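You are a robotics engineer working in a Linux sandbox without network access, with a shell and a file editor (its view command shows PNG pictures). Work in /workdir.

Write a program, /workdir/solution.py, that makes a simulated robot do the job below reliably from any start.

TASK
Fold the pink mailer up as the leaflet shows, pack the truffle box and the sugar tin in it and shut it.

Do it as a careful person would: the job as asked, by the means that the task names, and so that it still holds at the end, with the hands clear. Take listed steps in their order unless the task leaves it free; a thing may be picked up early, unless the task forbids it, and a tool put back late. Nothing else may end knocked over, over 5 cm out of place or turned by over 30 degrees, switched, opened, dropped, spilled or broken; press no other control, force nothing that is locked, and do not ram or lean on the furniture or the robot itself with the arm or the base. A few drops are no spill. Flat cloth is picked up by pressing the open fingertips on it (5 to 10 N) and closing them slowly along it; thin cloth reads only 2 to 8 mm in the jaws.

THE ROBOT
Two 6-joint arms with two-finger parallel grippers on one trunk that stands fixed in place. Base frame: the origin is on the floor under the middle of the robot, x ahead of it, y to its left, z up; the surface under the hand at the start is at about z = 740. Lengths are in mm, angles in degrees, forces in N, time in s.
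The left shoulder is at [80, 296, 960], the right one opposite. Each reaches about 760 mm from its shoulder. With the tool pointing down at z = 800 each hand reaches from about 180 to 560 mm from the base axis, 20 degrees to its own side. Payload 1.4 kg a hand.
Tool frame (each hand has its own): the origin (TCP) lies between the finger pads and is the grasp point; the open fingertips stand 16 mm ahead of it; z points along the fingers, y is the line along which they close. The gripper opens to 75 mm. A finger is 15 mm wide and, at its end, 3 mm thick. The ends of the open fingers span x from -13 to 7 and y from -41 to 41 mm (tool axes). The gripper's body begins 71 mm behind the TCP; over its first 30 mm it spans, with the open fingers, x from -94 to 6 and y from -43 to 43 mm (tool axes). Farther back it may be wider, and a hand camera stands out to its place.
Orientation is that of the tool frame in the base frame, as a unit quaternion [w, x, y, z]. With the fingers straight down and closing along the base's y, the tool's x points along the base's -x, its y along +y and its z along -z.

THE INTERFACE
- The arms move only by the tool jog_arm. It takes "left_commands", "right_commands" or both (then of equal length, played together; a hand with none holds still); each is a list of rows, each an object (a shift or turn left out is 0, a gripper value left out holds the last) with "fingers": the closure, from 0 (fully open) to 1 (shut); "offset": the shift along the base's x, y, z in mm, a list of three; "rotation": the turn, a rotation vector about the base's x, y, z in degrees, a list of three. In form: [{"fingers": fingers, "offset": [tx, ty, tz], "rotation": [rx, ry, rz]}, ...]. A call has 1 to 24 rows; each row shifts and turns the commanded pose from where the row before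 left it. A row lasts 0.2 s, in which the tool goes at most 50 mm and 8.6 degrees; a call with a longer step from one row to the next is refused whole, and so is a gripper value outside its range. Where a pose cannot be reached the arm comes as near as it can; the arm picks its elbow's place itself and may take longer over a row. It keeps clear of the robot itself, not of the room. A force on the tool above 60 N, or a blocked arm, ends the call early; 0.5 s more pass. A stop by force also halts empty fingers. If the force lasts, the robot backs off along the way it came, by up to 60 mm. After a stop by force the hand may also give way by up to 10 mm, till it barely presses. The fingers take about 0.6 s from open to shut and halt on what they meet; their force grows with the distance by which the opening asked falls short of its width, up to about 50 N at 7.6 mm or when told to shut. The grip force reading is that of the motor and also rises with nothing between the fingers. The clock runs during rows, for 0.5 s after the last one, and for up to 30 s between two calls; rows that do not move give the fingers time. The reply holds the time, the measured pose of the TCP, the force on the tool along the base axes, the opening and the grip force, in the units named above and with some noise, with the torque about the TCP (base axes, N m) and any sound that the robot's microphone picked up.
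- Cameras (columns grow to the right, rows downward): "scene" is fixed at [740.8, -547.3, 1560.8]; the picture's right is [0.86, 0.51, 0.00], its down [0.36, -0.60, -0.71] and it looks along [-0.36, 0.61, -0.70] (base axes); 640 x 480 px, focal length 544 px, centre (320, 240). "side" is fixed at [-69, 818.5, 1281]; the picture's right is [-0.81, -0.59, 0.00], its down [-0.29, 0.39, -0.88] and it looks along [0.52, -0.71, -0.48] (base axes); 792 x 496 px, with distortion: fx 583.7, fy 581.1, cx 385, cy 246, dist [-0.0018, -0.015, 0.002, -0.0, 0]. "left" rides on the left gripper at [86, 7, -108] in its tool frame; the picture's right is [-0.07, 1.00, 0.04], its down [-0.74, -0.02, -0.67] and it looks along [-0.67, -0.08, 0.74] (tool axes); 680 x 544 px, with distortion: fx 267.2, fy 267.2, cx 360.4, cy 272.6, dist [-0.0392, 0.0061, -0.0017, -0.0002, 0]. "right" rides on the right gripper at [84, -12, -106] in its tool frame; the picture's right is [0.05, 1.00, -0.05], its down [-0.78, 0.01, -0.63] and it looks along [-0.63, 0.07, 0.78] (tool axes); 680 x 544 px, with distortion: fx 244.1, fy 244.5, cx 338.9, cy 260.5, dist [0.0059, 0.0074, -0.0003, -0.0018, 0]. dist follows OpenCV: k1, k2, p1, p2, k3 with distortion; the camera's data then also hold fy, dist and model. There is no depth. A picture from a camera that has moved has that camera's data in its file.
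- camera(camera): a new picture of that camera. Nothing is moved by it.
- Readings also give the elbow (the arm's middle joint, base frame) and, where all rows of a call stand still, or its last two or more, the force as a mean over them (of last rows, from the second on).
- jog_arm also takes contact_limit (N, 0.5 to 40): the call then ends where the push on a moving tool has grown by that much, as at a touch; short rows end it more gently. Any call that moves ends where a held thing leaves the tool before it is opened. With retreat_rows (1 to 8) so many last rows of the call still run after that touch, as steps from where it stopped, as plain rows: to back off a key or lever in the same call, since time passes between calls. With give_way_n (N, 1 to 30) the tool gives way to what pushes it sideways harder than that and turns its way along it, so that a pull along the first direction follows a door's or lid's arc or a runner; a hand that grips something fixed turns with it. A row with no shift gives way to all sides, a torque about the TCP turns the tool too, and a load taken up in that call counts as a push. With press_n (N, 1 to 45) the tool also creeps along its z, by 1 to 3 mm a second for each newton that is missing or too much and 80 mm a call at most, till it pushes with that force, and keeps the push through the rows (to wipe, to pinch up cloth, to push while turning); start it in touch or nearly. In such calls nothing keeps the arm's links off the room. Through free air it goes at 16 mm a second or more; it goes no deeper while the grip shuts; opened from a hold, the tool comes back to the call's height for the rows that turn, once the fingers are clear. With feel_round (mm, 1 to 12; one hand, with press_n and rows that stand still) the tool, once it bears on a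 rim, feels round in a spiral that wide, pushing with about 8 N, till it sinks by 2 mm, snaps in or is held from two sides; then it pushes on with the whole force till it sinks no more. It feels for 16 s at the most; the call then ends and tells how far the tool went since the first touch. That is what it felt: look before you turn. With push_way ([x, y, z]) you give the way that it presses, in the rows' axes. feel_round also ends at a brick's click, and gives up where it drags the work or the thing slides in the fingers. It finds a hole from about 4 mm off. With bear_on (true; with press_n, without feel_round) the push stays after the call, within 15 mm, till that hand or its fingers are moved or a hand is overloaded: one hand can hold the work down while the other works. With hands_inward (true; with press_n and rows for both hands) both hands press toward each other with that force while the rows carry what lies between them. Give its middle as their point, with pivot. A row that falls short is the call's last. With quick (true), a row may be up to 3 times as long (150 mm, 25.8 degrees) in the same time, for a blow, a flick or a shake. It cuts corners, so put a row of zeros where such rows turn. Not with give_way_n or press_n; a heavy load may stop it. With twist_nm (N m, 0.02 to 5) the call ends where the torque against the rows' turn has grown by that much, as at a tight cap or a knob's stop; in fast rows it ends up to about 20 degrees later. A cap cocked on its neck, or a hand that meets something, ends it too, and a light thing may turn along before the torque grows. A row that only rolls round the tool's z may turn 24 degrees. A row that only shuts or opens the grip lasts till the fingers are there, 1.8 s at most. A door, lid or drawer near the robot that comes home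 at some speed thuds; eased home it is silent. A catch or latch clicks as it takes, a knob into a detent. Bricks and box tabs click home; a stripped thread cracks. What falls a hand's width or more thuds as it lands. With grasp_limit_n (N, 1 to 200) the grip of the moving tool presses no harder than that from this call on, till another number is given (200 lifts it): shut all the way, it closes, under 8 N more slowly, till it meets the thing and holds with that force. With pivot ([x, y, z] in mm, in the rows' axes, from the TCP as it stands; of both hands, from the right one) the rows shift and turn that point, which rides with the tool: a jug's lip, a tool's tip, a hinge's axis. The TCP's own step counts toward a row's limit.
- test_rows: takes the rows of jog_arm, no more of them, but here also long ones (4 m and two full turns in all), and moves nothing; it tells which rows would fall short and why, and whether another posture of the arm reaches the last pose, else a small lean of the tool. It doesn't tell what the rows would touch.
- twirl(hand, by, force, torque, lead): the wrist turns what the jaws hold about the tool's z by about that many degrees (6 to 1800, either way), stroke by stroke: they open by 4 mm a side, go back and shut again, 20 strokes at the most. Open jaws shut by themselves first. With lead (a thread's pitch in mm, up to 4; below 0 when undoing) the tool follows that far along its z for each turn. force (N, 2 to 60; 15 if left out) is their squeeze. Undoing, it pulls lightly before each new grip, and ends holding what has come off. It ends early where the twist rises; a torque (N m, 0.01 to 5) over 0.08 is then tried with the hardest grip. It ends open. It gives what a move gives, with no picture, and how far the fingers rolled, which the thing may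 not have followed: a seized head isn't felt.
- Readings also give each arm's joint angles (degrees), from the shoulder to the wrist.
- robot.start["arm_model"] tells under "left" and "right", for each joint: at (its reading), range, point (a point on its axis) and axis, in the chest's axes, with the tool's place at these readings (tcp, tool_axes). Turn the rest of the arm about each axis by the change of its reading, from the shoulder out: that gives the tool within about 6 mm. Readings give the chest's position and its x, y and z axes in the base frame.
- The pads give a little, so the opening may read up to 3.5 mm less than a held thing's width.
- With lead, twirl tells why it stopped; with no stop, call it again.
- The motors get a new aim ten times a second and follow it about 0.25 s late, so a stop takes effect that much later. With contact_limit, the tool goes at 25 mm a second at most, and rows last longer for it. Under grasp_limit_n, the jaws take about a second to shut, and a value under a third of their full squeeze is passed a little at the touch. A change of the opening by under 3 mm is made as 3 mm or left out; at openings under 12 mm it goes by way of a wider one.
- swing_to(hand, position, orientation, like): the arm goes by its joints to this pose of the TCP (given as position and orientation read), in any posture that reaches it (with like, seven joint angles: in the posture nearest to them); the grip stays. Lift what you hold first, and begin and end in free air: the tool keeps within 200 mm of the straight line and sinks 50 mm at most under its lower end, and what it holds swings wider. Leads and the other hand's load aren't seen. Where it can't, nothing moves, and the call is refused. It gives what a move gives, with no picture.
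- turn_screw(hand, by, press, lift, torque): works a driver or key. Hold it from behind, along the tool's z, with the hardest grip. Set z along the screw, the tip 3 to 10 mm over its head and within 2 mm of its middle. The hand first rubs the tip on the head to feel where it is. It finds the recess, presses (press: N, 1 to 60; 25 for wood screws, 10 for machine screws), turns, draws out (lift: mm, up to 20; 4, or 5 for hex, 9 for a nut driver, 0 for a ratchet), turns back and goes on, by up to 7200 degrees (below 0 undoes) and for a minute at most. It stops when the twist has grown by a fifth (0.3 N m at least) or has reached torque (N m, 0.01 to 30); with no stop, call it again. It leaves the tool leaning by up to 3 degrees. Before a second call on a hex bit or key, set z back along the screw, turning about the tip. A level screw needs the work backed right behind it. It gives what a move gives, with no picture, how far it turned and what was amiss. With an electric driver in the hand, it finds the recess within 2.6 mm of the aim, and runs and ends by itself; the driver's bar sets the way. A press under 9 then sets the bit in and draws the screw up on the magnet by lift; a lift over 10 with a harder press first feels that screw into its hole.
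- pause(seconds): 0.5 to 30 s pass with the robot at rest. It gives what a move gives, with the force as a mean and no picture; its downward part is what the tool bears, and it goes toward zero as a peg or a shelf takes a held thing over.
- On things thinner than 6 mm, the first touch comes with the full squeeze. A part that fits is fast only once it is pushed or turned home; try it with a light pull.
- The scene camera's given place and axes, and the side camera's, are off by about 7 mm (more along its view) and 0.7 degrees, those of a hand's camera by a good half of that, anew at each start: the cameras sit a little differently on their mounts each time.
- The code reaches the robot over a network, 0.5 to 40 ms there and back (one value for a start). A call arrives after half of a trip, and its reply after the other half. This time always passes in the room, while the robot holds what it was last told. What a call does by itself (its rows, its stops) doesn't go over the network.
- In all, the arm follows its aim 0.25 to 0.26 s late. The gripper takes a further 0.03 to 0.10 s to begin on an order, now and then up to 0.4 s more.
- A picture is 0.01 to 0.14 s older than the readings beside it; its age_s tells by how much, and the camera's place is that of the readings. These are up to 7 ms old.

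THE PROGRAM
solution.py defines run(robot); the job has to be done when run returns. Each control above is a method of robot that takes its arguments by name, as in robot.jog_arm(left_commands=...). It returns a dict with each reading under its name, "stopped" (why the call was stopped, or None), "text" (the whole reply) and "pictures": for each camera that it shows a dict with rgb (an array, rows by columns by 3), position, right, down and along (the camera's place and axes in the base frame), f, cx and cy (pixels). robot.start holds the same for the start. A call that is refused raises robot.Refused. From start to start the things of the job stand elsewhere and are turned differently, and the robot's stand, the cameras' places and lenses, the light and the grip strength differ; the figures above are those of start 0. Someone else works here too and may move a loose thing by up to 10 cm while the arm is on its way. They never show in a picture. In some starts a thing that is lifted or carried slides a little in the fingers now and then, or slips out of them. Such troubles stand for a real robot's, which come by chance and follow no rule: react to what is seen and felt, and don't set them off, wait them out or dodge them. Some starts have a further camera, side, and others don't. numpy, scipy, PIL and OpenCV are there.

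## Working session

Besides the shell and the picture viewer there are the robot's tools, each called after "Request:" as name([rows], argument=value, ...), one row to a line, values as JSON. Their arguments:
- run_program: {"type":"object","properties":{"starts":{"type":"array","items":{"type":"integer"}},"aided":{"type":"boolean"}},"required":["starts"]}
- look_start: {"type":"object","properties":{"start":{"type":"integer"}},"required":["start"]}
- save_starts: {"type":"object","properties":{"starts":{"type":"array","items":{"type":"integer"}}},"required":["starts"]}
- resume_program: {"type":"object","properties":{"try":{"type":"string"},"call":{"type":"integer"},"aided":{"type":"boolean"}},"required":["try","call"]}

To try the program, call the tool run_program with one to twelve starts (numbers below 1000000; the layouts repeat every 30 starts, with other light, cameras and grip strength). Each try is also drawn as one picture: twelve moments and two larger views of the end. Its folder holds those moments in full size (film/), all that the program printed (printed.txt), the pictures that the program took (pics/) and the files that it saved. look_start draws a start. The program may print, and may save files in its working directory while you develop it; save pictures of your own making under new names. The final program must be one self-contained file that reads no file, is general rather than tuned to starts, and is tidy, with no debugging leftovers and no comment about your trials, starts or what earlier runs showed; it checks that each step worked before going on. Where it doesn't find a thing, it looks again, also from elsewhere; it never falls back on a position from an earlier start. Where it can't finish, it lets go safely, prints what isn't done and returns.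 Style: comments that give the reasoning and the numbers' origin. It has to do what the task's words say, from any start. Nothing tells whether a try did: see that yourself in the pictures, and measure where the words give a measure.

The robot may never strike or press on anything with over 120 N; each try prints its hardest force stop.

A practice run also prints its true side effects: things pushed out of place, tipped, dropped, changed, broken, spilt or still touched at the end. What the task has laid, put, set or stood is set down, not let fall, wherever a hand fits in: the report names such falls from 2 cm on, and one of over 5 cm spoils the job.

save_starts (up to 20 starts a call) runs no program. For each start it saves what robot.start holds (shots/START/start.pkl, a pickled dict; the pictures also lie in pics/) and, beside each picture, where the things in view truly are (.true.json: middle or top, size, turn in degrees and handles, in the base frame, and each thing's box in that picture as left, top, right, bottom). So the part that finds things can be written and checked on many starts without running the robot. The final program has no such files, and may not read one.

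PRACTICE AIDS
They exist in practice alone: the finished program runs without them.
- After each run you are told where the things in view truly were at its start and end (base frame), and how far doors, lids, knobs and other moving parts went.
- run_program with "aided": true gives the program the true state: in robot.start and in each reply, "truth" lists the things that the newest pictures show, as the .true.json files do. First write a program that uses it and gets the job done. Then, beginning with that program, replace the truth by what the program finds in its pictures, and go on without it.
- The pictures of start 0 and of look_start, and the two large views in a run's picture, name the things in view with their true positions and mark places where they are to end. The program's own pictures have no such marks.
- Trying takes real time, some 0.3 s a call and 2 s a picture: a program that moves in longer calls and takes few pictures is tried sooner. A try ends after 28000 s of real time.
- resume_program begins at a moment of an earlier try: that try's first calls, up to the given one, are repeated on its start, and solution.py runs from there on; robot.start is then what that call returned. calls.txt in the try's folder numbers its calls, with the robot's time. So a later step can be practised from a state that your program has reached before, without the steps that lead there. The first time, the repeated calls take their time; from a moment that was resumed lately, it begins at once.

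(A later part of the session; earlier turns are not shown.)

```bash
cd /workdir; sed -n 900,1340p solution.py
```

```text
        centres, told, own_room = arm.shape_at(aim)
        if own_room < -50:
            return own_room
        spare = [own_room, (centres[:, 2] - RADII)[FINGERS:].min() - self.table - 8,
                 (mailer.distance(centres[FINGERS:]) - RADII[FINGERS:]).min() - 3,
                 (mailer.distance(centres[:FINGERS], [*mailer.lying(), *touching]) - RADII[:FINGERS]).min() * 2]
        if self.surroundings:
            spare.append((self.surroundings.room(centres) - RADII).min() - 5)
        spare += [(cdist(centres, good.corners).min(1) - RADII).min()
                  for name, good in self.goods.items() if name not in touching]
        if beside:
            others = self.other(arm).shape_at(beside)
            true, told = (cdist(*pair) - RADII - RADII[:, None] for pair in zip((centres, told), others))
            spare += [true.min() - 3, told[GRIPPER:].min() - 22, told[:, GRIPPER:].min() - 22]
        return min(spare)

    def travel(self, arm, goal):
        """Takes one arm through free air, joint by joint, by way of a detour if the straight way is blocked."""
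        other, start = self.other(arm), arm.aim.slack()
        arm.correction = np.eye(4)

        def between(first, last):
            ends = [solve_joints(arm.side, inverse(arm.correction) @ aim.pose)[0] for aim in (first, last)]
            poses = [arm.correction @ tool_pose(arm.side, q) for q in steps(*ends, 2.5)[1:-1]]
            return [Aim(place(pose, TIP), pose[:3, :3], last.gap) for pose in poses] + [last]

        def spare(aim):
            least = min(self.room(arm, aim, other.aim), place(aim.pose, TIP)[2] - self.table)
            if not arm.load:
                return least
            load = place(aim.pose, arm.load.corners)
            return min(least, self.mailer.distance(load).min(), self.surroundings.room(load).min(),
                       load[:, 2].min() - self.table)

        def room_along(path, at_first, at_last, worst=-np.inf):
            # Near its ends a path can have no more room than they have.
            least = np.inf
            for k in sorted(range(len(path) - 1), key=lambda k: abs(k - len(path) / 2)):
                least = min(least, spare(path[k]) - min(30, at_first - 2 + 2 * k, at_last + 2 * (len(path) - k - 3)))
                if least < worst:
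                    break
            return least

        def exits(aim):
            ways = [-aim.axes[:, 2], *itertools.product((-1, 0, 1), (-1, 0, 1), (0.4, 1.5))]
            ends = [end for end in (aim.but(90 * unit(way)) for way in ways) if arm.joints_for(end)[2] > 0]
            ends.sort(key=lambda end: -room_along([*between(aim, end), end], spare(aim), np.inf))
            return [[], *([end] for end in ends[:4]), *([end, end.but(80 * EZ)] for end in ends[:1])]

        def routes():
            yield start, goal
            ways = itertools.product(exits(start), ([], [self.parked(arm)]), exits(goal))
            yield from sorted(([start, *out, *middle, *back[::-1], goal] for out, middle, back in ways), key=len)

        at_start, at_goal, best = spare(start), spare(goal), (-np.inf, None)
        for route in routes():
            if all(arm.joints_for(aim)[2] > -1 for aim in route[1:]):
                path = [aim for leg in zip(route, route[1:]) for aim in between(*leg)]
                best = max(best, (room_along(path, at_start, at_goal, best[0]), path), key=lambda entry: entry[0])
                if best[0] >= 0:
                    break
        if best[1] is None or min(map(spare, best[1])) < min(0, at_start, at_goal) - 4:
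            raise Trouble(f"no free way for the {arm.side} arm")
        # Every second point is a row, and the last rows slow down.
        *path, before, goal = start, *best[1]
        self.move(arm, *path[1::2], *(before.toward(goal, share) for share in (0, 0.7, 1)), speed=48)
        # What is left of the miss in free air is the error in the robot's own weight compensation.
        arm.trim = arm.trim + 0.3 * (arm.wanted - arm.joints)

    def bring(self, goals):
        """Takes the arms to their goals in turn.  The second first makes way if it has to."""
        (first, goal), *_ = goals.items()
        if self.room(first, goal, self.other(first).aim) < min(15, self.room(first, goal)):
            self.park(self.other(first))
        for arm, goal in goals.items():
            self.travel(arm, goal)

    def parked(self, arm):
        return Aim((330, -340 * arm.sign, self.table + 200), tool_axes(180), arm.aim.gap)

    def park(self, *arms):
        for arm in arms:
            if norm(place(arm.aim.pose, TIP) - self.parked(arm).point) > 20:
                self.travel(arm, self.parked(arm))

    def fixed_view(self, name):
        """A fixed camera's picture, with its calibrated pose once that is known, and the arms masked."""
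        view = View(self.robot.camera(camera=name)["pictures"][name])
        if name in self.fixed_poses:
            view.pose, view.anchor, view.doubt = self.fixed_poses[name], self.mailer.middle, vec(1, 1, 1, 0.3, 0.3, 0.2)
        for arm in self.arms:
            view.hide(arm.shape_at(arm.aim)[0], RADII)
        return view

    def all_views(self):
        return [*map(self.fixed_view, self.fixed_cameras), *map(self.view, self.arms)]

    def view(self, arm):
        """A hand's picture, with the calibrated pose of its camera and the other arm masked."""
        view = View(self.robot.camera(camera=arm.side)["pictures"][arm.side])
        arm.correction = np.eye(4)
        view.side, view.joints, view.gap = arm.side, arm.joints, arm.gap
        view.mount = inverse(arm.reading) @ view.pose
        view.pose = arm.pose @ arm.calibration.mount(view.mount)
        view.anchor, view.doubt = arm.pose[:3, 3], vec(1.5, 1.5, 1.5, 0.35, 0.35, 0.35)
        view.hide(self.other(arm).shape_at(self.other(arm).aim)[0][GRIPPER:], RADII[GRIPPER:])
        return view


# ------------------------------------------------------------------------------------------------
# Seeing the goods, and what else is on the table.
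# ------------------------------------------------------------------------------------------------

BOX, TIN = "truffle box", "sugar tin"
USUAL_SIZE = {BOX: vec(105, 46, 22), TIN: vec(52.5, 52.5, 19)}  # from pictures; they vary by up to 9 %
COMPASS = vec(*((cos(angle), sin(angle)) for angle in range(0, 360, 15)))


class Good:
    """The box or the tin, with its frame in the middle of its underside."""

    def __init__(self, name, size, pose):
        self.name, self.size, self.pose = name, size, pose
        rim = (COMPASS if name == TIN else COMPASS / np.abs(COMPASS).max(1, keepdims=True)) * size[:2] / 2
        self.corners = place(pose, [(*point, z) for z in (0, size[2]) for point in rim])
        self.middle = place(pose, size[2] / 2 * EZ)

    def carried(self, change):
        return Good(self.name, self.size, change @ self.pose)


def outlines_of(mask):
    outlines = cv2.findContours(mask, cv2.RETR_EXTERNAL, cv2.CHAIN_APPROX_SIMPLE)[0]
    return [outline[:, 0] for outline in outlines if cv2.contourArea(outline) > 25]


def blobs(view, name):
    """Outlines of what is dark brown, for the box, or golden, for the tin."""
    red, green, blue = np.moveaxis(view.rgb, -1, 0)
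    if name == BOX:
        brown = (red < 0.68) & (red > 1.06 * blue + 0.025) & (green > 0.94 * blue) & (red > 1.04 * green)
        # Wood is a yellower brown.  With and without it, one outline fits even if the box lies by a board.
        masks = (cv2.morphologyEx(cv2.medianBlur(mask.astype(np.uint8), 3), cv2.MORPH_CLOSE, disc(2))
                 for mask in (brown, brown & (green - blue < 0.6 * (red - green) + 0.01)))
        # Thin lines of that colour also run along the card's edges.
        return [outline for mask in masks for outline in outlines_of(
            cv2.morphologyEx(cv2.drawContours(mask, outlines_of(mask), -1, 1, -1), cv2.MORPH_OPEN, disc(3)))]
    # The rim behind the white label is thin and pale: it counts where it joins strong gold.
    yellowness = (1 - blue / green) * (red > 0.4) * (green > 0.55 * red) * (green < 1.02 * red)
    labels = cv2.connectedComponents(cv2.morphologyEx((yellowness > 0.1).astype(np.uint8), cv2.MORPH_CLOSE, disc(1)))[1]
    return outlines_of(np.isin(labels, np.unique(labels[yellowness > 0.33])).astype(np.uint8))


def fit_good(view, outline, guess, doubt):
    """Shifts, turns and scales a good, each by about its doubt, to fit an outline.
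    Gives the good and its miss as a share of the outline's size."""
    def changed(x):
        return Good(guess.name, guess.size * (1 + x[6] * doubt[6]), guess.pose @ motion(x[:6] * doubt[:6], np.zeros(3)))

    seen = (outline @ COMPASS.T).max(0) + 0.5
    fit = least_squares(lambda x: np.r_[(view.pixels(changed(x).corners) @ COMPASS.T).max(0) - seen, x],
                        np.zeros(7), max_nfev=12)
    return changed(fit.x), norm(fit.fun[:-7]) / math.sqrt(len(COMPASS)) / seen.mean()


def sightings(view, name, level):
    """What could be this good in a view, lying at this height, each with its miss.  The box may lie on its side."""
    for outline in blobs(view, name):
        on_top = view.on_level(outline, level + USUAL_SIZE[name][2] / 2)
        middle, sides, yaw = cv2.minAreaRect(on_top[:, :2].astype(np.float32))
        if 0.7 < max(sides) / USUAL_SIZE[name][0] < 2.2 and min(sides) > 18 and 150 < middle[0] < 900:
            pose = pose_of(rot_z(yaw + 90 * (sides[1] > sides[0])), (*middle, level))
            for size in [USUAL_SIZE[name], USUAL_SIZE[name][[0, 2, 1]]][:1 + (name == BOX)]:
                good, miss = fit_good(view, outline, Good(name, size, pose), vec(20, 20, 0.01, 0.01, 0.01, 20, 0.1))
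                if miss < 0.05 and 0.86 < good.size[0] / size[0] < 1.16:
                    yield good, miss
                    break


def find_good(views, name, level):
    """The sighting that most views agree with, or None.  A near view and a close fit count most."""
    found = [(good, 1 / ((miss + 0.02) * norm(view.eye - good.middle)))
             for view in views for good, miss in sightings(view, name, level)]
    scores = [own + sum(weight for other, weight in found if norm(other.middle - good.middle) < 20)
              for good, own in found]
    return found[int(np.argmax(scores))][0] if found else None


class Surroundings:
    """The table's front edge and the things that stand on it, other than the mailer and the goods.  Only what
    lies in the table's plane comes out in the same place when all views are projected on it."""

    def __init__(self, views, mailer, goods):
        self.level = mailer.middle[2] - HALF_CARD
        points = map_points(self.level)
        bare = mailer.distance(points.reshape(-1, 3)).reshape(MAP_SHAPE) > 10
        layers = []
        for view in views:
            hidden, pixels = view.hidden.copy(), view.pixels(points)
            for good in goods:
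                cv2.fillConvexPoly(hidden,
                                   cv2.convexHull(view.pixels(1.4 * good.corners - 0.4 * good.middle).astype(int)), 1)
            rgb = np.dstack([sample(channel, pixels) for channel in np.moveaxis(view.rgb, -1, 0)])
            rgb[(sample(hidden, pixels, 1) > 0.5) | ~bare] = np.nan
            layers.append([np.ptp(rgb, axis=-1) / rgb.max(-1), *np.gradient(np.log(rgb[..., 1]))])
        colourful, *slopes = np.ma.median(np.ma.masked_invalid(layers), 0).filled(0)

        things = cv2.morphologyEx((colourful > 0.25).astype(np.uint8), cv2.MORPH_OPEN, disc(1))
        self.edge, self.inward = self.front_edge(points,
                                                 np.dstack(slopes) * (cv2.dilate(things, disc(2)) == 0)[..., None])
        things = cv2.dilate(things * (self.inside(points) > 8), disc(1))
        # The leaflet's white foot shows only as a long edge that comes near its coloured drawings.
        edges = (np.hypot(*slopes) > 0.05) & (self.inside(points) > 250)
        _, labels, sizes, _ = cv2.connectedComponentsWithStats(cv2.dilate(edges.astype(np.uint8), disc(1)))
        near = np.unique(labels[edges & (cv2.dilate(things, disc(20)) > 0)])
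        things |= edges & np.isin(labels, near[sizes[near, cv2.CC_STAT_WIDTH] * MAP_CELL > 150])
        for good in goods:
            things[cdist(points.reshape(-1, 3), good.corners).min(1).reshape(MAP_SHAPE) < 22] = 0
        slim = things * (1 - cv2.dilate(cv2.erode(things, disc(6)), disc(11)))
        self.clear, self.clear_of_slim = (cv2.distanceTransform(1 - mask, cv2.DIST_L2, 5) * MAP_CELL
                                          for mask in (things, slim))

    @staticmethod
    def front_edge(points, slopes):
        """The straight line across the robot's front along which brightness changes most."""
        best = (-1, None, None)
        for angle in steps(-36, 36, 0.4):
            inward = vec(cos(angle), sin(angle), 0)
            across = np.abs(slopes @ inward[:2]) - np.abs(slopes @ vec(-inward[1], inward[0]))
            votes, lines = np.histogram(points @ inward / inward[0], 90, (100, 460),
                                        weights=np.clip(across, -0.02, 0.02))
            best = max(best, (votes.max(), lines[votes.argmax() + 1] * inward[0], inward), key=lambda entry: entry[0])
        return best[1:]

    def inside(self, points):
        """How far points lie behind the table's front edge."""
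        return points @ self.inward - self.edge

    def distance(self, points, slim=False):
        """How far points are from the nearest thing, seen from above."""
        cells = ((points[..., :2] - MAP_CORNER) / MAP_CELL)[..., ::-1]
        return sample(self.clear_of_slim if slim else self.clear, cells, 100) - MAP_CELL / 2

    def room(self, points):
        """Their distance in space.  Apart from the leaflet, which leans away, the slim things are up to 65 mm
        high and the broad ones up to 50."""
        return np.min([np.hypot(np.maximum(self.distance(points, slim), 0),
                                np.maximum(points[:, 2] - self.level - height, 0))
                       for slim, height in ((False, 50), (True, 65))], 0)


# ------------------------------------------------------------------------------------------------
# Looking round.
# ------------------------------------------------------------------------------------------------

CAMERA_PLACE = vec(86, 0, -108)
CLEAR_SIGHT = unit((-0.45, 0, 0.89))  # the middle of what the hand does not hide from its camera


def sighting(target, axes, distance, gap=OPEN):
    """The aim from which the hand's camera sees a point from this far."""
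    return Aim(target - distance * axes @ CLEAR_SIGHT + axes @ (TIP - CAMERA_PLACE), axes, gap)


def calibration_aims(rig, arm, count=9):
    """Postures that show the blank and differ as much as they can, in a short round."""
    target = rig.mailer.point(0, 50, 0)
    homeward = heading(arm_root(arm.side) - target)
    choices = [sighting(target, tool_axes(homeward + turn, lean), distance) for turn in range(-100, 101, 25)
               for lean in itertools.product((-35, -15, 5, 25), (-35, -12, 12, 35)) for distance in (290, 370)]
    choices = [aim for aim in choices if aim.point[2] > rig.table + 120 and 260 < aim.point[0] < 540
               and rig.room(arm, aim, rig.other(arm).aim) > 20]
    joints = vec(arm.joints, *(arm.joints_for(aim)[0] for aim in choices))
    apart, picked = cdist(*[joints * vec(3, 2, 1.5, 1, 1.2, 0.6)] * 2), [0]
    for _ in range(min(count, len(choices))):
        picked.append(int(apart[picked].min(0).argmax()))
    tour = [picked.pop(0)]
    while picked:
        tour.append(picked.pop(int(np.abs(joints[picked] - joints[tour[-1]]).max(1).argmin())))
    return [choices[i - 1] for i in tour[1:]]


def adopt_calibration(rig, views, touches=()):
    calibrations, blank, miss = calibrate(views, touches, rig.mailer.pose)
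    if miss > 2.8:  # twice what the joints' play explains
        raise Trouble("the pictures of the blank do not agree")
    for view in (*views, *touches):
        view.pose = blank @ inverse(rig.mailer.pose) @ view.pose
    rig.mailer = Mailer(blank)
    for arm in rig.arms:
        arm.calibration = calibrations[arm.side]
        arm.aim_here()


def fitted(view, blank):
    """Fits a view's pose to the blank.  Gives the view in a list, which is empty if it does not fit."""
    fit_mailer([view], blank, 0.01)
    return [view] if fit_mailer([view], blank, 0.01)[1] > 0.65 else []


def touch_blank(rig, arm):
    """A view with the fingertips resting on the blank, which tells how far they are from the camera."""
    points = sorted((rig.mailer.point(x, y, HALF_CARD) for x in (-50, 0, 50) for y in (-30, 30)),
                    key=lambda point: norm(point - arm_root(arm.side)))
    hold = choose((aim for point in points for aim in presses(rig, arm, point, 3, 0)), lambda aim: [rig.room(arm, aim)])
    rig.travel(arm, hold.slack(40 * EZ))
    rig.move(arm, hold.slack(), hold.but(force=-3 * EZ), speed=10)
    view = rig.view(arm)
    view.doubt, expected = view.doubt * 2, view.eye
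    rig.move(arm, hold.slack(), hold.slack(60 * EZ))
    rig.park(arm)
    if not fitted(view, rig.mailer) or norm(view.eye - expected) > 10:
        raise Trouble("the blank is not where it was")
    return view


def survey(rig):
    """Finds the blank, calibrates arms and cameras on it, and maps the table."""
    pose, score = search_blank(rig.all_views(), 741.5)
    if score < 0.4:
        raise Trouble("the flat blank is not to be seen")
    rig.mailer, views = Mailer(pose), []
    rig.park(*rig.arms)
    for arm in rig.arms:
        for aim in calibration_aims(rig, arm):
            rig.travel(arm, aim)
            view = rig.view(arm)
            yaw = round(heading(rig.mailer.axes[:, 0]))
            seen = search_blank([view], rig.mailer.middle[2], range(yaw - 9, yaw + 10, 3))[0]
            view.pose, view.doubt = rig.mailer.pose @ inverse(seen) @ view.pose, vec(8, 8, 8, 2, 2, 2)
            views += fitted(view, rig.mailer)
        rig.park(arm)
    if min(sum(view.side == side for view in views) for side in SIDES) < 5:
        raise Trouble("too few pictures show the blank clearly")
    adopt_calibration(rig, views)
    adopt_calibration(rig, views, [touch_blank(rig, arm) for arm in rig.arms])
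    map_table(rig, views)


def map_table(rig, views):
    """Finds the goods and whatever else is on the table."""
    now = [*map(rig.view, rig.arms)]
    for name in rig.fixed_cameras:
        view = rig.fixed_view(name)
        view.doubt = view.doubt * 2
        if fitted(view, rig.mailer):
            rig.fixed_poses[name] = view.pose
            now.append(view)
    for name in (BOX, TIN):
        if good := find_good(views + now, name, rig.table):
            rig.goods[name] = good
        else:
            seek(rig, name, rig.mailer.middle)
    earlier = list(rig.goods.values())
    follow_goods(rig, now)
    rig.surroundings = Surroundings(views + now, rig.mailer, [*earlier, *rig.goods.values()])


def follow_goods(rig, views):
    """Notes where a good has gone if someone has moved it."""
    for name, good in rig.goods.items():
        seen = find_good(views, name, rig.table)
        if seen and 20 < norm(seen.middle - good.middle) < 130:
            rig.goods[name] = seen


def look(rig, *arms, shift=4, creases=()):
    """Measures the mailer anew from where these hands are, and corrects their own places by the same fit.
    Gives their views."""
    views = [*map(rig.view, arms), *map(rig.fixed_view, ["scene"] if creases else [])]
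    given = [view.pose for view in views]
    for leeway in (1, 2.5):
        for view, pose in zip(views, given):
            view.pose, view.doubt = pose, view.doubt * leeway
        mailer, share = (measure if creases else fit_mailer)(views, rig.mailer, shift * leeway, creases)
        if share > 0.62:
            break
    else:  # Other creases may have given way a little, too.
        loosened, share = fit_mailer(views, mailer, shift,
                                     {name: 3 for name, angle in mailer.angles.items() if abs(angle) > 10})
        mailer = mailer.moved(loosened.pose)
    if share < 0.45:
        raise Trouble("the mailer is not as it was expected")
    rig.mailer = mailer
    for arm, view, pose in zip(arms, views, given):
        arm.correction = view.pose @ inverse(pose)
    follow_goods(rig, views[len(arms):])
    return views[:len(arms)]


def inspect(rig, creases):
    """Looks at the whole mailer with both hands' cameras."""
    for arm in rig.arms[::-1]:
        aims = (sighting(rig.mailer.point(0, 20, 60), tool_axes(180 + turn * arm.sign, (-lean, -lean * arm.sign)),
                         distance)
                for distance in (340, 380, 300) for lean in (10, 20, 0) for turn in (45, 20, 70))
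        rig.travel(arm, choose(aims, lambda aim: [rig.room(arm, aim, rig.other(arm).aim)], enough=25))
    views = look(rig, *rig.arms, shift=8, creases=creases)
    if "lid" in creases:
        likeness, angle = lid_by_print(views, rig.mailer)
        if likeness > 0.6:
            rig.mailer = rig.mailer.folded({"lid": angle, "tuck flap": 180 - angle})


def relocate(rig, creases):
    """Finds the mailer anew, first from afar."""
    rig.park(*rig.arms)
    views = rig.all_views()
    rig.mailer = measure(views, search_mailer(views, rig.mailer), 8, creases)[0]
    follow_goods(rig, views)
    inspect(rig, creases)


# ------------------------------------------------------------------------------------------------
# Working with one hand while the other holds.  A stroke is a list of stages: an aim for the working
# hand, and the mailer as it is then.  A plan makes a stroke for a mailer.
# ------------------------------------------------------------------------------------------------


def choose(options, room_of, enough=6):
    """The first of the options that leaves enough room, or else the one that leaves most."""
    best = (-np.inf, None)
    for option in options:
        least = np.inf
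        for room in room_of(option):
            least = min(least, room)
            if least <= best[0]:
                break
        best = max(best, (least, option), key=lambda entry: entry[0])
        if best[0] >= enough:
            break
    if best[0] < -4:
        raise Trouble("the hands find no room")
    return best[1]


def presses(rig, arm, point, force, gap):
    """Ways for a hand to press the card down with both fingertips at a point."""
    for lean, turn in itertools.product((15, 28, 40), (0, 25, -25, 45, -45, 75, -75)):
        toward = heading(arm_root(arm.side) - point) + turn
        press = Aim(point, tool_axes(toward, lean * vec(cos(toward), sin(toward))), gap, (6.5, 0, 16), -force * EZ)
```

```bash
cd /workdir; sed -n 1340,1780p solution.py
```

```text
        press = Aim(point, tool_axes(toward, lean * vec(cos(toward), sin(toward))), gap, (6.5, 0, 16), -force * EZ)
        if rig.room(arm, press) > 0:
            yield press


def floor_holds(rig, arm, stages, rows=(0, 12, 24, -20, 33), columns=(0, 20, -20, 45, -45, 70, -70), gaps=(40, 70)):
    """Holds on the flat card, each after the aim that leads to it.  Those near the line of the stroke's push
    come first; with open jaws and 30 N a hold stands about 1 N m of twist."""
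    points = [rig.mailer.point(x * arm.sign, y, HALF_CARD) for y in rows for x in columns]
    twists = [max(abs(np.cross(aim.point - point, aim.force)[2]) for aim, _ in stages) for point in points]
    force = 12 + 1.4 * max(norm(aim.force) for aim, _ in stages)
    for twist, point in sorted(zip(twists, points), key=lambda entry: entry[0]):
        for press in presses(rig, arm, point, force, gaps[-1] if twist > 500 else gaps[0]) if twist < 1100 else ():
            yield press.slack(30 * EZ), press


def side_panels(side):
    return [f"{side} {part}" for part in ("outer wall", "wall top", "inner wall", "front ear", "back ear")]


def wall_grip(mailer, side, gap, lift=0, lean=0):
    """Jaws astride a side wall, the outer finger along its outside, the palm just on its top."""
    sign = SIDES[side]
    return Aim(mailer.point(sign * (OUTER_X + HALF_CARD), -34, 72 + lift),
               mailer.axes @ rot_y(sign * lean) @ tool_axes(-90, (0, -40)), gap,
               PALM - sign * max(gap, ROLLED_WALL) / 2 * EY)


def wall_holds(rig, arm, stages):
    """The hold on a finished side wall."""
    hold = wall_grip(rig.mailer, arm.side, ROLLED_WALL - 2.5).but(force=-12 * EZ)
    yield hold.slack(70 * EZ - 30 * hold.axes[:, 2]).but(gap=44), hold


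def front_holds(rig, arm, stages):
    """Jaws on the front wall, with the hand leaning out of the lid's way, just clear of the side wall."""
    for lean in (45, 38, 52):
        axes = rig.mailer.axes @ tool_axes(90 - 90 * arm.sign, (lean * arm.sign, 0))
        hold = Aim(rig.mailer.point((76 - 28 * sin(lean) / cos(lean)) * arm.sign, -WALL_Y, 48), axes, 0, force=-15 * EZ)
        yield hold.slack(20 * EZ - 25 * axes[:, 2]).but(gap=30), hold


def rim_holds(rig, arm, stages, rows=(-22, -30), gap=44):
    """Both fingertips on a side wall's top.  Too far in they still rest on it, but too far out they slip off."""
    for lean, row in itertools.product((55, 49, 60), rows):
        axes = rig.mailer.axes @ tool_axes(90 - 90 * arm.sign, (lean * arm.sign, 0))
        hold = Aim(rig.mailer.point(88 * arm.sign, row, WALL_HEIGHT + 1.5), axes, gap, (7, 0, 16), -18 * EZ)
        yield hold.slack(24 * EZ), hold


def coarse_first(stroke):
    """The stages in the order in which room is checked: the ends, then ever more between."""
    return [stroke[0], stroke[-1], *(stroke[k] for k in sorted(range(1, len(stroke) - 1), key=lambda k: -(k & -k)))]


def take_hold(rig, holder, above, hold):
    """The hand stops just short of its hold, so that what it is off to the side can be made up for.
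    It lands lightly, and only presses if it is borne."""
    near = above.toward(hold.slack().but(gap=above.gap), 0.7)
    rig.move(holder, above, near, speed=12)
    hold = hold.but(np.clip(near.point - holder.point, -5, 5) * (1, 1, 0))
    holder.way_out = [hold.slack(), hold.slack().but(gap=above.gap), above]
    landing = hold.but(force=-3 * EZ)
    for aims in ([*holder.way_out[1::-1], landing, landing], [hold]):
        rig.move(holder, *aims, speed=15)
        if holder.point[2] < hold.point[2] - 9:
            raise Trouble(f"the {holder.side} hand has slipped off")


def set_up(rig, arm, plans, touching, holds=floor_holds, creases=()):
    """Picks a plan and brings the hand to its start.  The other hand takes hold of the mailer, unless it
    already holds it.  Gives the stroke's aims, for the mailer as it is seen from there."""
    holder, before = rig.other(arm), rig.mailer
    holding = holder.aim.force.any()

    def options():
        for plan in plans:
            stages = coarse_first(plan(before))
            if all(rig.room(arm, aim, None, state, touching) > -4 for aim, state in stages):
                for above, hold in [(holder.aim, holder.aim)] if holding else holds(rig, holder, stages):
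                    yield plan, stages, above, hold

    def room_of(option):
        _, stages, above, hold = option
        yield from (rig.room(arm, aim, braced(hold, aim), state, touching) for aim, state in stages)
        if not holding:
            yield from (rig.room(holder, above, aim, state) for aim, state in stages[:2])
            astride = hold.but(gap=above.gap)
            lift = 8 * EZ * (hold.point[2] > rig.table + 20)
            yield from (rig.room(holder, braced(astride, aim).but(lift), None, state) for aim, state in stages)

    plan, stages, above, hold = choose(options(), room_of)
    if holding:
        rig.travel(arm, stages[0][0])
        look(rig, arm, creases=creases)
    else:
        rig.bring({holder: above, arm: stages[0][0]})
        look(rig, arm, holder, creases=creases)
        if not is_at(rig, before.pose, 2.5):
            raise Trouble("the mailer has moved")
        above, hold = (aim.carried(rig.mailer.pose @ inverse(before.pose)) for aim in (above, hold))
        take_hold(rig, holder, above, hold)
    return [aim for aim, _ in plan(rig.mailer)]


def braced(hold, aim):
    """The hold, pushing against the working hand: the card slides easily on the table."""
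    if hold.force[2] and (aim.force.any() or hold.force[:2].any()):
        return hold.but(force=vec(*-0.7 * aim.force[:2], hold.force[2]))
    return hold


def work(rig, arm, *aims, **options):
    holder = rig.other(arm)
    rig.follow({arm: aims, holder: [braced(holder.aim, aim) for aim in aims]}, **options)


def drive(rig, arm, aims, parts, most, repeats=1, **options):
    """Works through the aims in some parts.  Creases differ, so the push that was missing at the end of one
    part, up to `most`, is added in the next.  The last aim is repeated while the hand stays short of it."""
    ways, extra = [unit(way + 1e-9) for way in np.gradient([aim.point for aim in aims], axis=0)], 0
    for part in [*np.array_split(range(len(aims)), parts), *[[-1]] * repeats]:
        work(rig, arm, *(aims[k].but(force=aims[k].force + extra * ways[k]) for k in part), **options)
        extra = np.clip(extra + arm.lack @ ways[part[-1]], 0, most)
        if part[-1] == -1 and (aims[-1].point - arm.point) @ ways[-1] < 3:
            break


def track(rig, arm, parts):
    """Keeps the hand on its path: after each part the push that is added to the planned one is corrected, up to 4 N."""
    extra = np.zeros(3)
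    for aims in parts:
        work(rig, arm, *(aim.but(force=aim.force + extra) for aim in aims), speed=10)
        if norm(arm.aim.point - arm.point) > 30:
            raise Trouble(f"the {arm.side} hand has left its path")
        extra = extra + 0.8 * arm.lack
        extra = extra / max(1, norm(extra) / 4)


def let_go(rig, holder):
    way_out, holder.way_out = holder.way_out, []
    rig.move(holder, *way_out, speed=20)


def finish_stroke(rig, arm, expected):
    """Lets go, and measures the creases that are expected to have come to rest at new angles."""
    let_go(rig, rig.other(arm))
    for name, angle in expected.items():
        rig.mailer = rig.mailer.bent(name, angle)
    look(rig, arm, rig.other(arm), creases=list(expected))


# ------------------------------------------------------------------------------------------------
# Folding the tray.  The card keeps only a good half of any bend, somewhat more if it is held for some
# seconds.  So a flap that is to stand upright by itself has to be folded nearly flat first.
# ------------------------------------------------------------------------------------------------

HAND_OVER = 46  # the back wall's angle when it goes from one hand to the other


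def crease_torque(mailer, name, angle):
    """About what it takes (N mm) to bend a crease to this angle, as felt by the arm.  A crease is springy
    up to where it was bent before, a fresh one for 8 degrees, and it softens as it is bent farther."""
    rest = max(mailer.angles[name], 0)
    strength = PANEL[name].crease_length * np.interp(angle, (45, 110), (1.8, 1.0)) * (0.6 if "inner" in name else 1)
    return strength * np.clip((angle - rest) / ((30 if "inner" in name else 8) + 0.85 * rest), 0, 1)


def side_angles(side, outer, top, inner):
    return {f"{side} outer wall": outer, f"{side} wall top": top, f"{side} inner wall": inner}


def hook(mailer, arm, panel, tilt, pitch, way_round=1, gap=36):
    """Jaws that open across a crease on the table.  The aim's point is the tip of the outer finger's inner face."""
    homeward = way_round * panel.axis * np.sign(mailer.way(*panel.axis) @ (arm_root(arm.side) - mailer.middle))
    axes = mailer.axes @ tool_axes(heading(homeward), tilt * panel.away + pitch * homeward)
    at = vec(2 + min(pitch, 4.5), math.copysign(gap / 2, axes[:, 1] @ mailer.way(*panel.away)), 16)
    return Aim(mailer.middle, axes, gap, at)


def scoop_stroke(mailer, arm, name, last, across, pitch, push):
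    """A fingertip pushes on the cut edge of a flat flap and lifts it by friction."""
    panel, stages = PANEL[name], []
    spot, finger = panel.spot(panel.length, across), hook(mailer, arm, panel, 6, pitch)
    for angle in np.r_[0:10:2.5, steps(10, last, 5)]:
        state = mailer.folded({name: angle})
        force = state.way(*(crease_torque(mailer, name, angle) / panel.length * EZ - push * panel.away), on=name)
        stages.append((finger.but(point=state.point(*spot, on=name), force=force), state))
    # The flap follows the finger back, instead of snapping.
    behind, rest = mailer.way(*panel.away), mailer.folded({name: last / 2})
    back = [(aim.but(force=0.3 * aim.force), state) for aim, state in stages[::-2] if state.angles[name] > 0.6 * last]
    return [(stages[0][0].slack(8 * behind + 30 * EZ), mailer), *stages, *back,
            (finger.but(point=rest.point(*spot, on=name) + 10 * behind + 30 * EZ), rest)]


def fold_stroke(mailer, arm, name, last, across, pitch, tilt):
    """A finger gets behind the edge of a flap that stands off the table, and folds it over."""
    panel, stages = PANEL[name], []
    for angle in steps(mailer.angles[name], last, 8):
        state = mailer.folded({name: angle})
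        finger = hook(mailer, arm, panel, np.interp(angle, (40, 90), (tilt, 12)), pitch)
        depth = min(0.27, 0.6 * sin(min(angle, 90))) * panel.length
        normal = state.way(*EZ, on=name)
        # At first the flap's edge bears on the finger's face, later the fingertip on the flap's face.
        if angle < 78:
            inward, push = finger.axes[:, 2], finger.axes[:, 1]
        else:
            inward, push = -state.way(*panel.away, on=name), normal
        force = push / (push @ normal) * crease_torque(mailer, name, angle) / (panel.length - 8)
        stages.append((finger.but(point=state.point(*panel.spot(panel.length, across), on=name) + depth * inward,
                                  force=force), state))
    # The flap follows the finger back, instead of snapping up.
    back = [(aim.slack(), state) for aim, state in stages[::-2] if state.angles[name] > 0.6 * last]
    behind = stages[0][0].slack(mailer.way(*panel.away) * 10)
    return [(behind.but(30 * EZ), mailer), (behind, mailer), *stages, *back, (back[-1][0].but(35 * EZ), back[-1][1])]


def holds_for(name):
    return partial(floor_holds, rows=(85, 40, 20)) if PANEL[name].parent == "back wall" else floor_holds


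def scoop(rig, arm, name, last, acrosses, seconds):
    """Lifts a flat flap off the table.  That takes up to 3 N, so with a friction of 0.6 a push of 5 N.  From
    about 10 N on the soft fingertip rides up over the edge.  A further attempt tries another push."""
    push = (6.8, 8.4, 5.6, 10, 7.5)[rig.attempt % 5]
    plans = (partial(scoop_stroke, arm=arm, name=name, last=last, across=across, pitch=pitch, push=push)
             for pitch in (8, 0, 16, 24) for across in acrosses)
    start, at_edge, *aims = set_up(rig, arm, plans, [name], holds_for(name))
    highest = int(np.argmax([aim.point[2] for aim in aims[:-1]]))
    behind = rig.mailer.way(*PANEL[name].away)
    # The fingertip sticks to the table, so it may only just touch it on its way to the edge.
    outside = at_edge.slack(5 * behind)
    work(rig, arm, start, outside.but(6 * EZ), outside.but(-1.5 * EZ), speed=12)
    floor = np.clip((arm.point - outside.point)[2] - 1.5, -4, 0) * EZ
    work(rig, arm, at_edge.but(floor, force=at_edge.force - 2.5 * EZ), speed=4, rest=2)
    found = floor + behind * np.clip((arm.point - at_edge.point) @ behind, -5, 1)
    drive(rig, arm, [aim.but(found) for aim in aims[:highest + 1]], 1, 1.5, speed=12)
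    rig.robot.pause(seconds=seconds)
    work(rig, arm, *aims[highest + 1:], speed=20)
    finish_stroke(rig, arm, {name: 0.47 * last})


def fold_over(rig, arm, name, last, acrosses, seconds):
    """Folds a flap that stands off the table to the angle `last`, and keeps it there for a while."""
    plans = (partial(fold_stroke, arm=arm, name=name, last=last, across=across, pitch=pitch, tilt=tilt)
             for tilt in (12, 2) for pitch in (20, 35, 5) for across in acrosses[::-1])
    aims = set_up(rig, arm, plans, [name], holds_for(name))
    deepest = max(k for k, aim in enumerate(aims) if aim.force.any())
    work(rig, arm, *aims[:deepest + 1], speed=12)
    # Beyond 135 degrees the front wall's ears meet the sides, and each degree takes about a newton more.
    # The push slants as far as the table's friction allows, or the fingertip would slide toward the crease.
    down = rig.mailer.way(*-EZ - 0.12 * PANEL[name].away)
    while (missing := last - rig.mailer.angle_to(name, arm.point)) > 1 and arm.aim.force[2] > -34:
        rig.move(arm, arm.aim.but(force=arm.aim.force + np.clip(missing, 2, 7) * down))
    rig.robot.pause(seconds=seconds)
    work(rig, arm, *aims[deepest + 1:], speed=20)
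    finish_stroke(rig, arm, {name: 0.6 * last} | {panel.name: -15 for panel in PANELS if panel.parent == name})


def crease_front_wall(rig, arm):
    """This bends both front ears backward alike, and the nearer one is the better seen."""
    fold_over(rig, arm, "front wall", 152, [x * arm.sign for x in (26, 50)], 6)
    rig.mailer = rig.mailer.bent(f"{rig.other(arm).side} front ear", rig.mailer.angles[f"{arm.side} front ear"])


def lift_back_ear(rig, arm):
    scoop(rig, arm, f"{arm.side} back ear", 50, [85], 1)


def crease_back_ear(rig, arm):
    fold_over(rig, arm, f"{arm.side} back ear", 148, [85], 5)


def crease_side(rig, arm):
    scoop(rig, arm, f"{arm.side} inner wall", 66, [0, -15], 6)


def raise_stroke(mailer, side, last, steep, lean, slant):
    """Takes the inner wall by its faces and pulls the outer wall up by it, till the hand leans inward by `lean`.
    A `steep` hand stays above the things on the table; the shutting jaws bring the wall up to its slope."""
    outer, top, name = side_angles(side, 0, 0, 0)
    panel, fold = PANEL[name], mailer.angles[name]
    z, x = -panel.away * cos(slant) + EY * sin(slant), -EY * cos(slant) - panel.away * sin(slant)

    def stage(angle, gap, off=0, aside=0, pull=0):
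        below = angle + mailer.angles[top]
        state = mailer.folded({outer: angle, name: np.clip(fold, steep - below, 90 + lean - below)})
        point = state.point(*panel.spot(42, 0) + (HALF_CARD - aside) * EZ - off * z, on=name)
        force = state.way(0, 0, pull * crease_torque(mailer, outer, angle) / (INNER_X - OUTER_X), on=outer)
        return Aim(point, state.frame(name)[:3, :3] @ np.c_[x, np.cross(z, x), z], gap, force=force), state

    first, rest = mailer.angles[outer], 0.58 * last
    aside = max(panel.length * sin(steep - first - mailer.bend(name)) - 27, 0)
    return [stage(first, 70, 45, aside), stage(first, 70, 0, aside),
            *(stage(angle, 0, pull=1) for angle in steps(first, last, 6)),
            *(stage(angle, 0) for angle in steps(last - 8, rest, 8)), stage(rest, 36), stage(rest, 36),
            stage(rest, 36, 45)]


def raise_side(rig, arm):
    walls = list(side_angles(arm.side, 0, 0, 0))
    plans = (partial(raise_stroke, side=arm.side, last=88, steep=steep, lean=lean, slant=slant)
             for steep in (55, 68) for lean in (25, 15, 5) for slant in (10, 32))
    start, astride, *aims = set_up(rig, arm, plans, walls)
    highest = max(k for k, aim in enumerate(aims) if aim.force.any())
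    rig.move(arm, start, astride, speed=15)
    rig.move(arm, aims[0], rest=3)
    drive(rig, arm, aims[:highest + 1], 3, 3)
    rig.robot.pause(seconds=6)
    work(rig, arm, *aims[highest + 1:])
    finish_stroke(rig, arm, {walls[0]: 49, walls[2]: rig.mailer.bend(walls[2])})


def turn_stroke(mailer, name, last, slant):
    """Takes an upright ear by its faces from above and turns it round its crease.  A pure twist does not
    tip the wall that it hangs on.  The wrist slants away from the crease."""
    panel = PANEL[name]
    z, x = EY * cos(slant) - panel.away * sin(slant), -panel.away * cos(slant) - EY * sin(slant)

    def stage(angle, gap, off=0):
        state = mailer.folded({name: angle, panel.parent: min(mailer.angles[panel.parent], 92 if angle > 20 else 180)})
        axes = state.folded({name: max(angle, 0)}).frame(name)[:3, :3] @ np.c_[x, np.cross(z, x), z]
        return Aim(state.point(*panel.spot(40, -100) + HALF_CARD * EZ, on=name) - off * axes[:, 2], axes, gap), state

    # The wrist cannot turn much more than 150 degrees, so a flap that is bent backward is first pushed straight.
    first, rest = mailer.angles[name], 0.6 * last
    return [stage(first, 56, 50), stage(first, 56), stage(max(first, 0), 56),
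            *(stage(angle, 0) for angle in np.r_[steps(max(first, 0), last, 7.5), steps(last, rest, 7.5)]),
            stage(rest, 24), stage(rest, 24), stage(rest, 24, 50)]


def crease_front_ear(rig, arm):
    name = f"{arm.side} front ear"
    plans = (partial(turn_stroke, name=name, last=150, slant=slant) for slant in (15, 22, 8, 0, 30))
    start, astride, straight, *aims = set_up(rig, arm, plans, [name], partial(floor_holds, columns=(70, 130)), [name])
    deepest = int(np.argmax([norm(rotvec_of(aim.axes @ start.axes.T)) for aim in aims]))
    rig.move(arm, start, astride, straight, speed=15)
    rig.move(arm, aims[0], rest=3)
    work(rig, arm, *aims[:deepest + 1])
    rig.robot.pause(seconds=6)
    work(rig, arm, *aims[deepest + 1:])
    finish_stroke(rig, arm, {"front wall": min(rig.mailer.angles["front wall"], 92), name: 88})


def ear_grip(mailer, side, spot, lean, gap, off=0):
    """A stage with the jaws on a back ear, while the hand leans toward the front."""
    ear, axes = f"{side} back ear", mailer.axes @ tool_axes(-90, (0, -lean))
    point = mailer.point(*PANEL[ear].spot(*spot) + HALF_CARD * EZ, on=ear)
    return Aim(point - off * axes[:, 2], axes, gap, PAD), mailer


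def pulling(stage, y, torque):
    """The stage with the force that gives this torque about the crease at `y`."""
    aim, state = stage
    lever = np.cross(state.way(1, 0, 0), aim.point - state.point(0, y, 0))
    return aim.but(force=lever / (lever @ lever) * torque), state


def tip_stroke(mailer, side, slant):
    """Tips the whole blank up by a back ear, round the front wall's crease.  Its weight adds 100 N mm."""
    crease = mailer.point(0, -WALL_Y, 0)

    def stage(angle, gap, off=0, pull=0):
        tipped = Mailer(motion(np.r_[0, 0, 0, mailer.way(angle, 0, 0)], crease) @ mailer.pose,
                        mailer.angles | {"front wall": angle})
        return pulling(ear_grip(tipped, side, (41, 102), slant, gap, off), -WALL_Y,
                       pull * (crease_torque(mailer, "front wall", angle) + 100))

    return [stage(0, 36, 45), stage(0, 36), *(stage(angle, 0, pull=1) for angle in steps(0, 40, 4)),
            *(stage(angle, 0) for angle in (30, 20, 10, 0)), stage(0, 30), stage(0, 30), stage(0, 30, 45)]


def lift_front_wall(rig, arm):
    """This crease is too long and stiff for a fingertip's friction.  So the wall is held down, and the rest lifted."""
    plans = (partial(tip_stroke, side=arm.side, slant=slant) for slant in (0, 8, 16, 24))
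    start, astride, *aims = set_up(rig, arm, plans, [f"{arm.side} back ear"],
                                   partial(floor_holds, rows=(-92,), columns=(20, 45, 0, 60), gaps=(20,)))
    rig.move(arm, start, astride, speed=15)
    rig.move(arm, astride.but(gap=0), rest=3)
    drive(rig, arm, aims[:-7], 2, 2)
    rig.robot.pause(seconds=3)
    work(rig, arm, *aims[-7:-5])
    let_go(rig, rig.other(arm))
    rig.move(arm, *aims[-5:], speed=15)
    rig.mailer = rig.mailer.folded({"front wall": 18})
    look(rig, *rig.arms, creases=["front wall"])


def pull_stroke(mailer, side, slant):
    """Turns the back wall half way up by an ear.  The grip's twist lifts the lid's weight and a little more.
    From farther back on the ear the camera would strike the front wall."""
    ear, first = f"{side} back ear", max(mailer.angles["back wall"], 0)
    grip = partial(ear_grip, side=side, spot=(41, 84))

    def stage(angle):
        state = mailer.folded({"back wall": angle,
                               ear: np.interp(angle, (first, first + 20), (mailer.angles[ear], 90))})
        return pulling(grip(state, lean=slant + angle - first, gap=0), WALL_Y,
                       0.7 * crease_torque(mailer, "back wall", angle))

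    return [grip(mailer, lean=slant, gap=36, off=45), grip(mailer, lean=slant, gap=36),
            *map(stage, steps(first, HAND_OVER, 5))]


def take_over_stroke(mailer, side, slant):
    """High on the ear, so that the fingers will clear the front ear."""
    grip = partial(ear_grip, side=side, spot=(35, 106), lean=slant)
    return [grip(mailer, gap=36, off=45), grip(mailer, gap=36), grip(mailer.folded({f"{side} back ear": 90}), gap=0)]


def hold_back_wall(rig, arm, angle):
    """Turns the back wall to this angle by the ear in the jaws.  The hand then acts like a weight of 7 N that hangs
    over the base, which keeps the wall up and the tray flat without any push along the table."""
    mailer, holds = rig.mailer, []
    for stage in steps(mailer.angles["back wall"], angle, 4):
        turn = mailer.way(stage - mailer.angles["back wall"], 0, 0)
        pose = motion(np.r_[0, 0, 0, turn], mailer.point(0, WALL_Y, 0)) @ arm.aim.pose
        point = mailer.point(EAR_X / 2 * arm.sign, WALL_Y - np.interp(stage, (HAND_OVER, 88), (52, 38)), 45)
        holds.append(Aim(point, pose[:3, :3], 0, place(inverse(pose), point), -7 * EZ))
    rig.move(arm, *holds, speed=8)
    rig.mailer = mailer.folded({"back wall": angle, f"{arm.side} back ear": 90})
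    free = holds[-1].slack().but(gap=30)
    arm.way_out = [free.but(gap=0), free, free, free.but(-50 * free.axes[:, 2])]


def pull_back_wall(rig, arm):
    plans = (partial(pull_stroke, side=arm.side, slant=slant) for slant in (0, 3, 6, 10, 14))
    holds = partial(floor_holds, columns=(0, 20, 33, 39, 45))
    start, astride, *aims = set_up(rig, arm, plans, [f"{arm.side} back ear"], holds)
    rig.move(arm, start, astride, speed=15)
    rig.move(arm, aims[0], rest=3)
    work(rig, arm, *aims, speed=10)
    rig.mailer = rig.mailer.folded({"back wall": HAND_OVER})
    hold_back_wall(rig, arm, HAND_OVER)
    let_go(rig, rig.other(arm))


def raise_back_wall(rig, arm):
    """No hand can turn with the wall all the way, so the other one turns it half way and then hands it over.
    Leaves this hand holding it."""
    helper = rig.other(arm)
```

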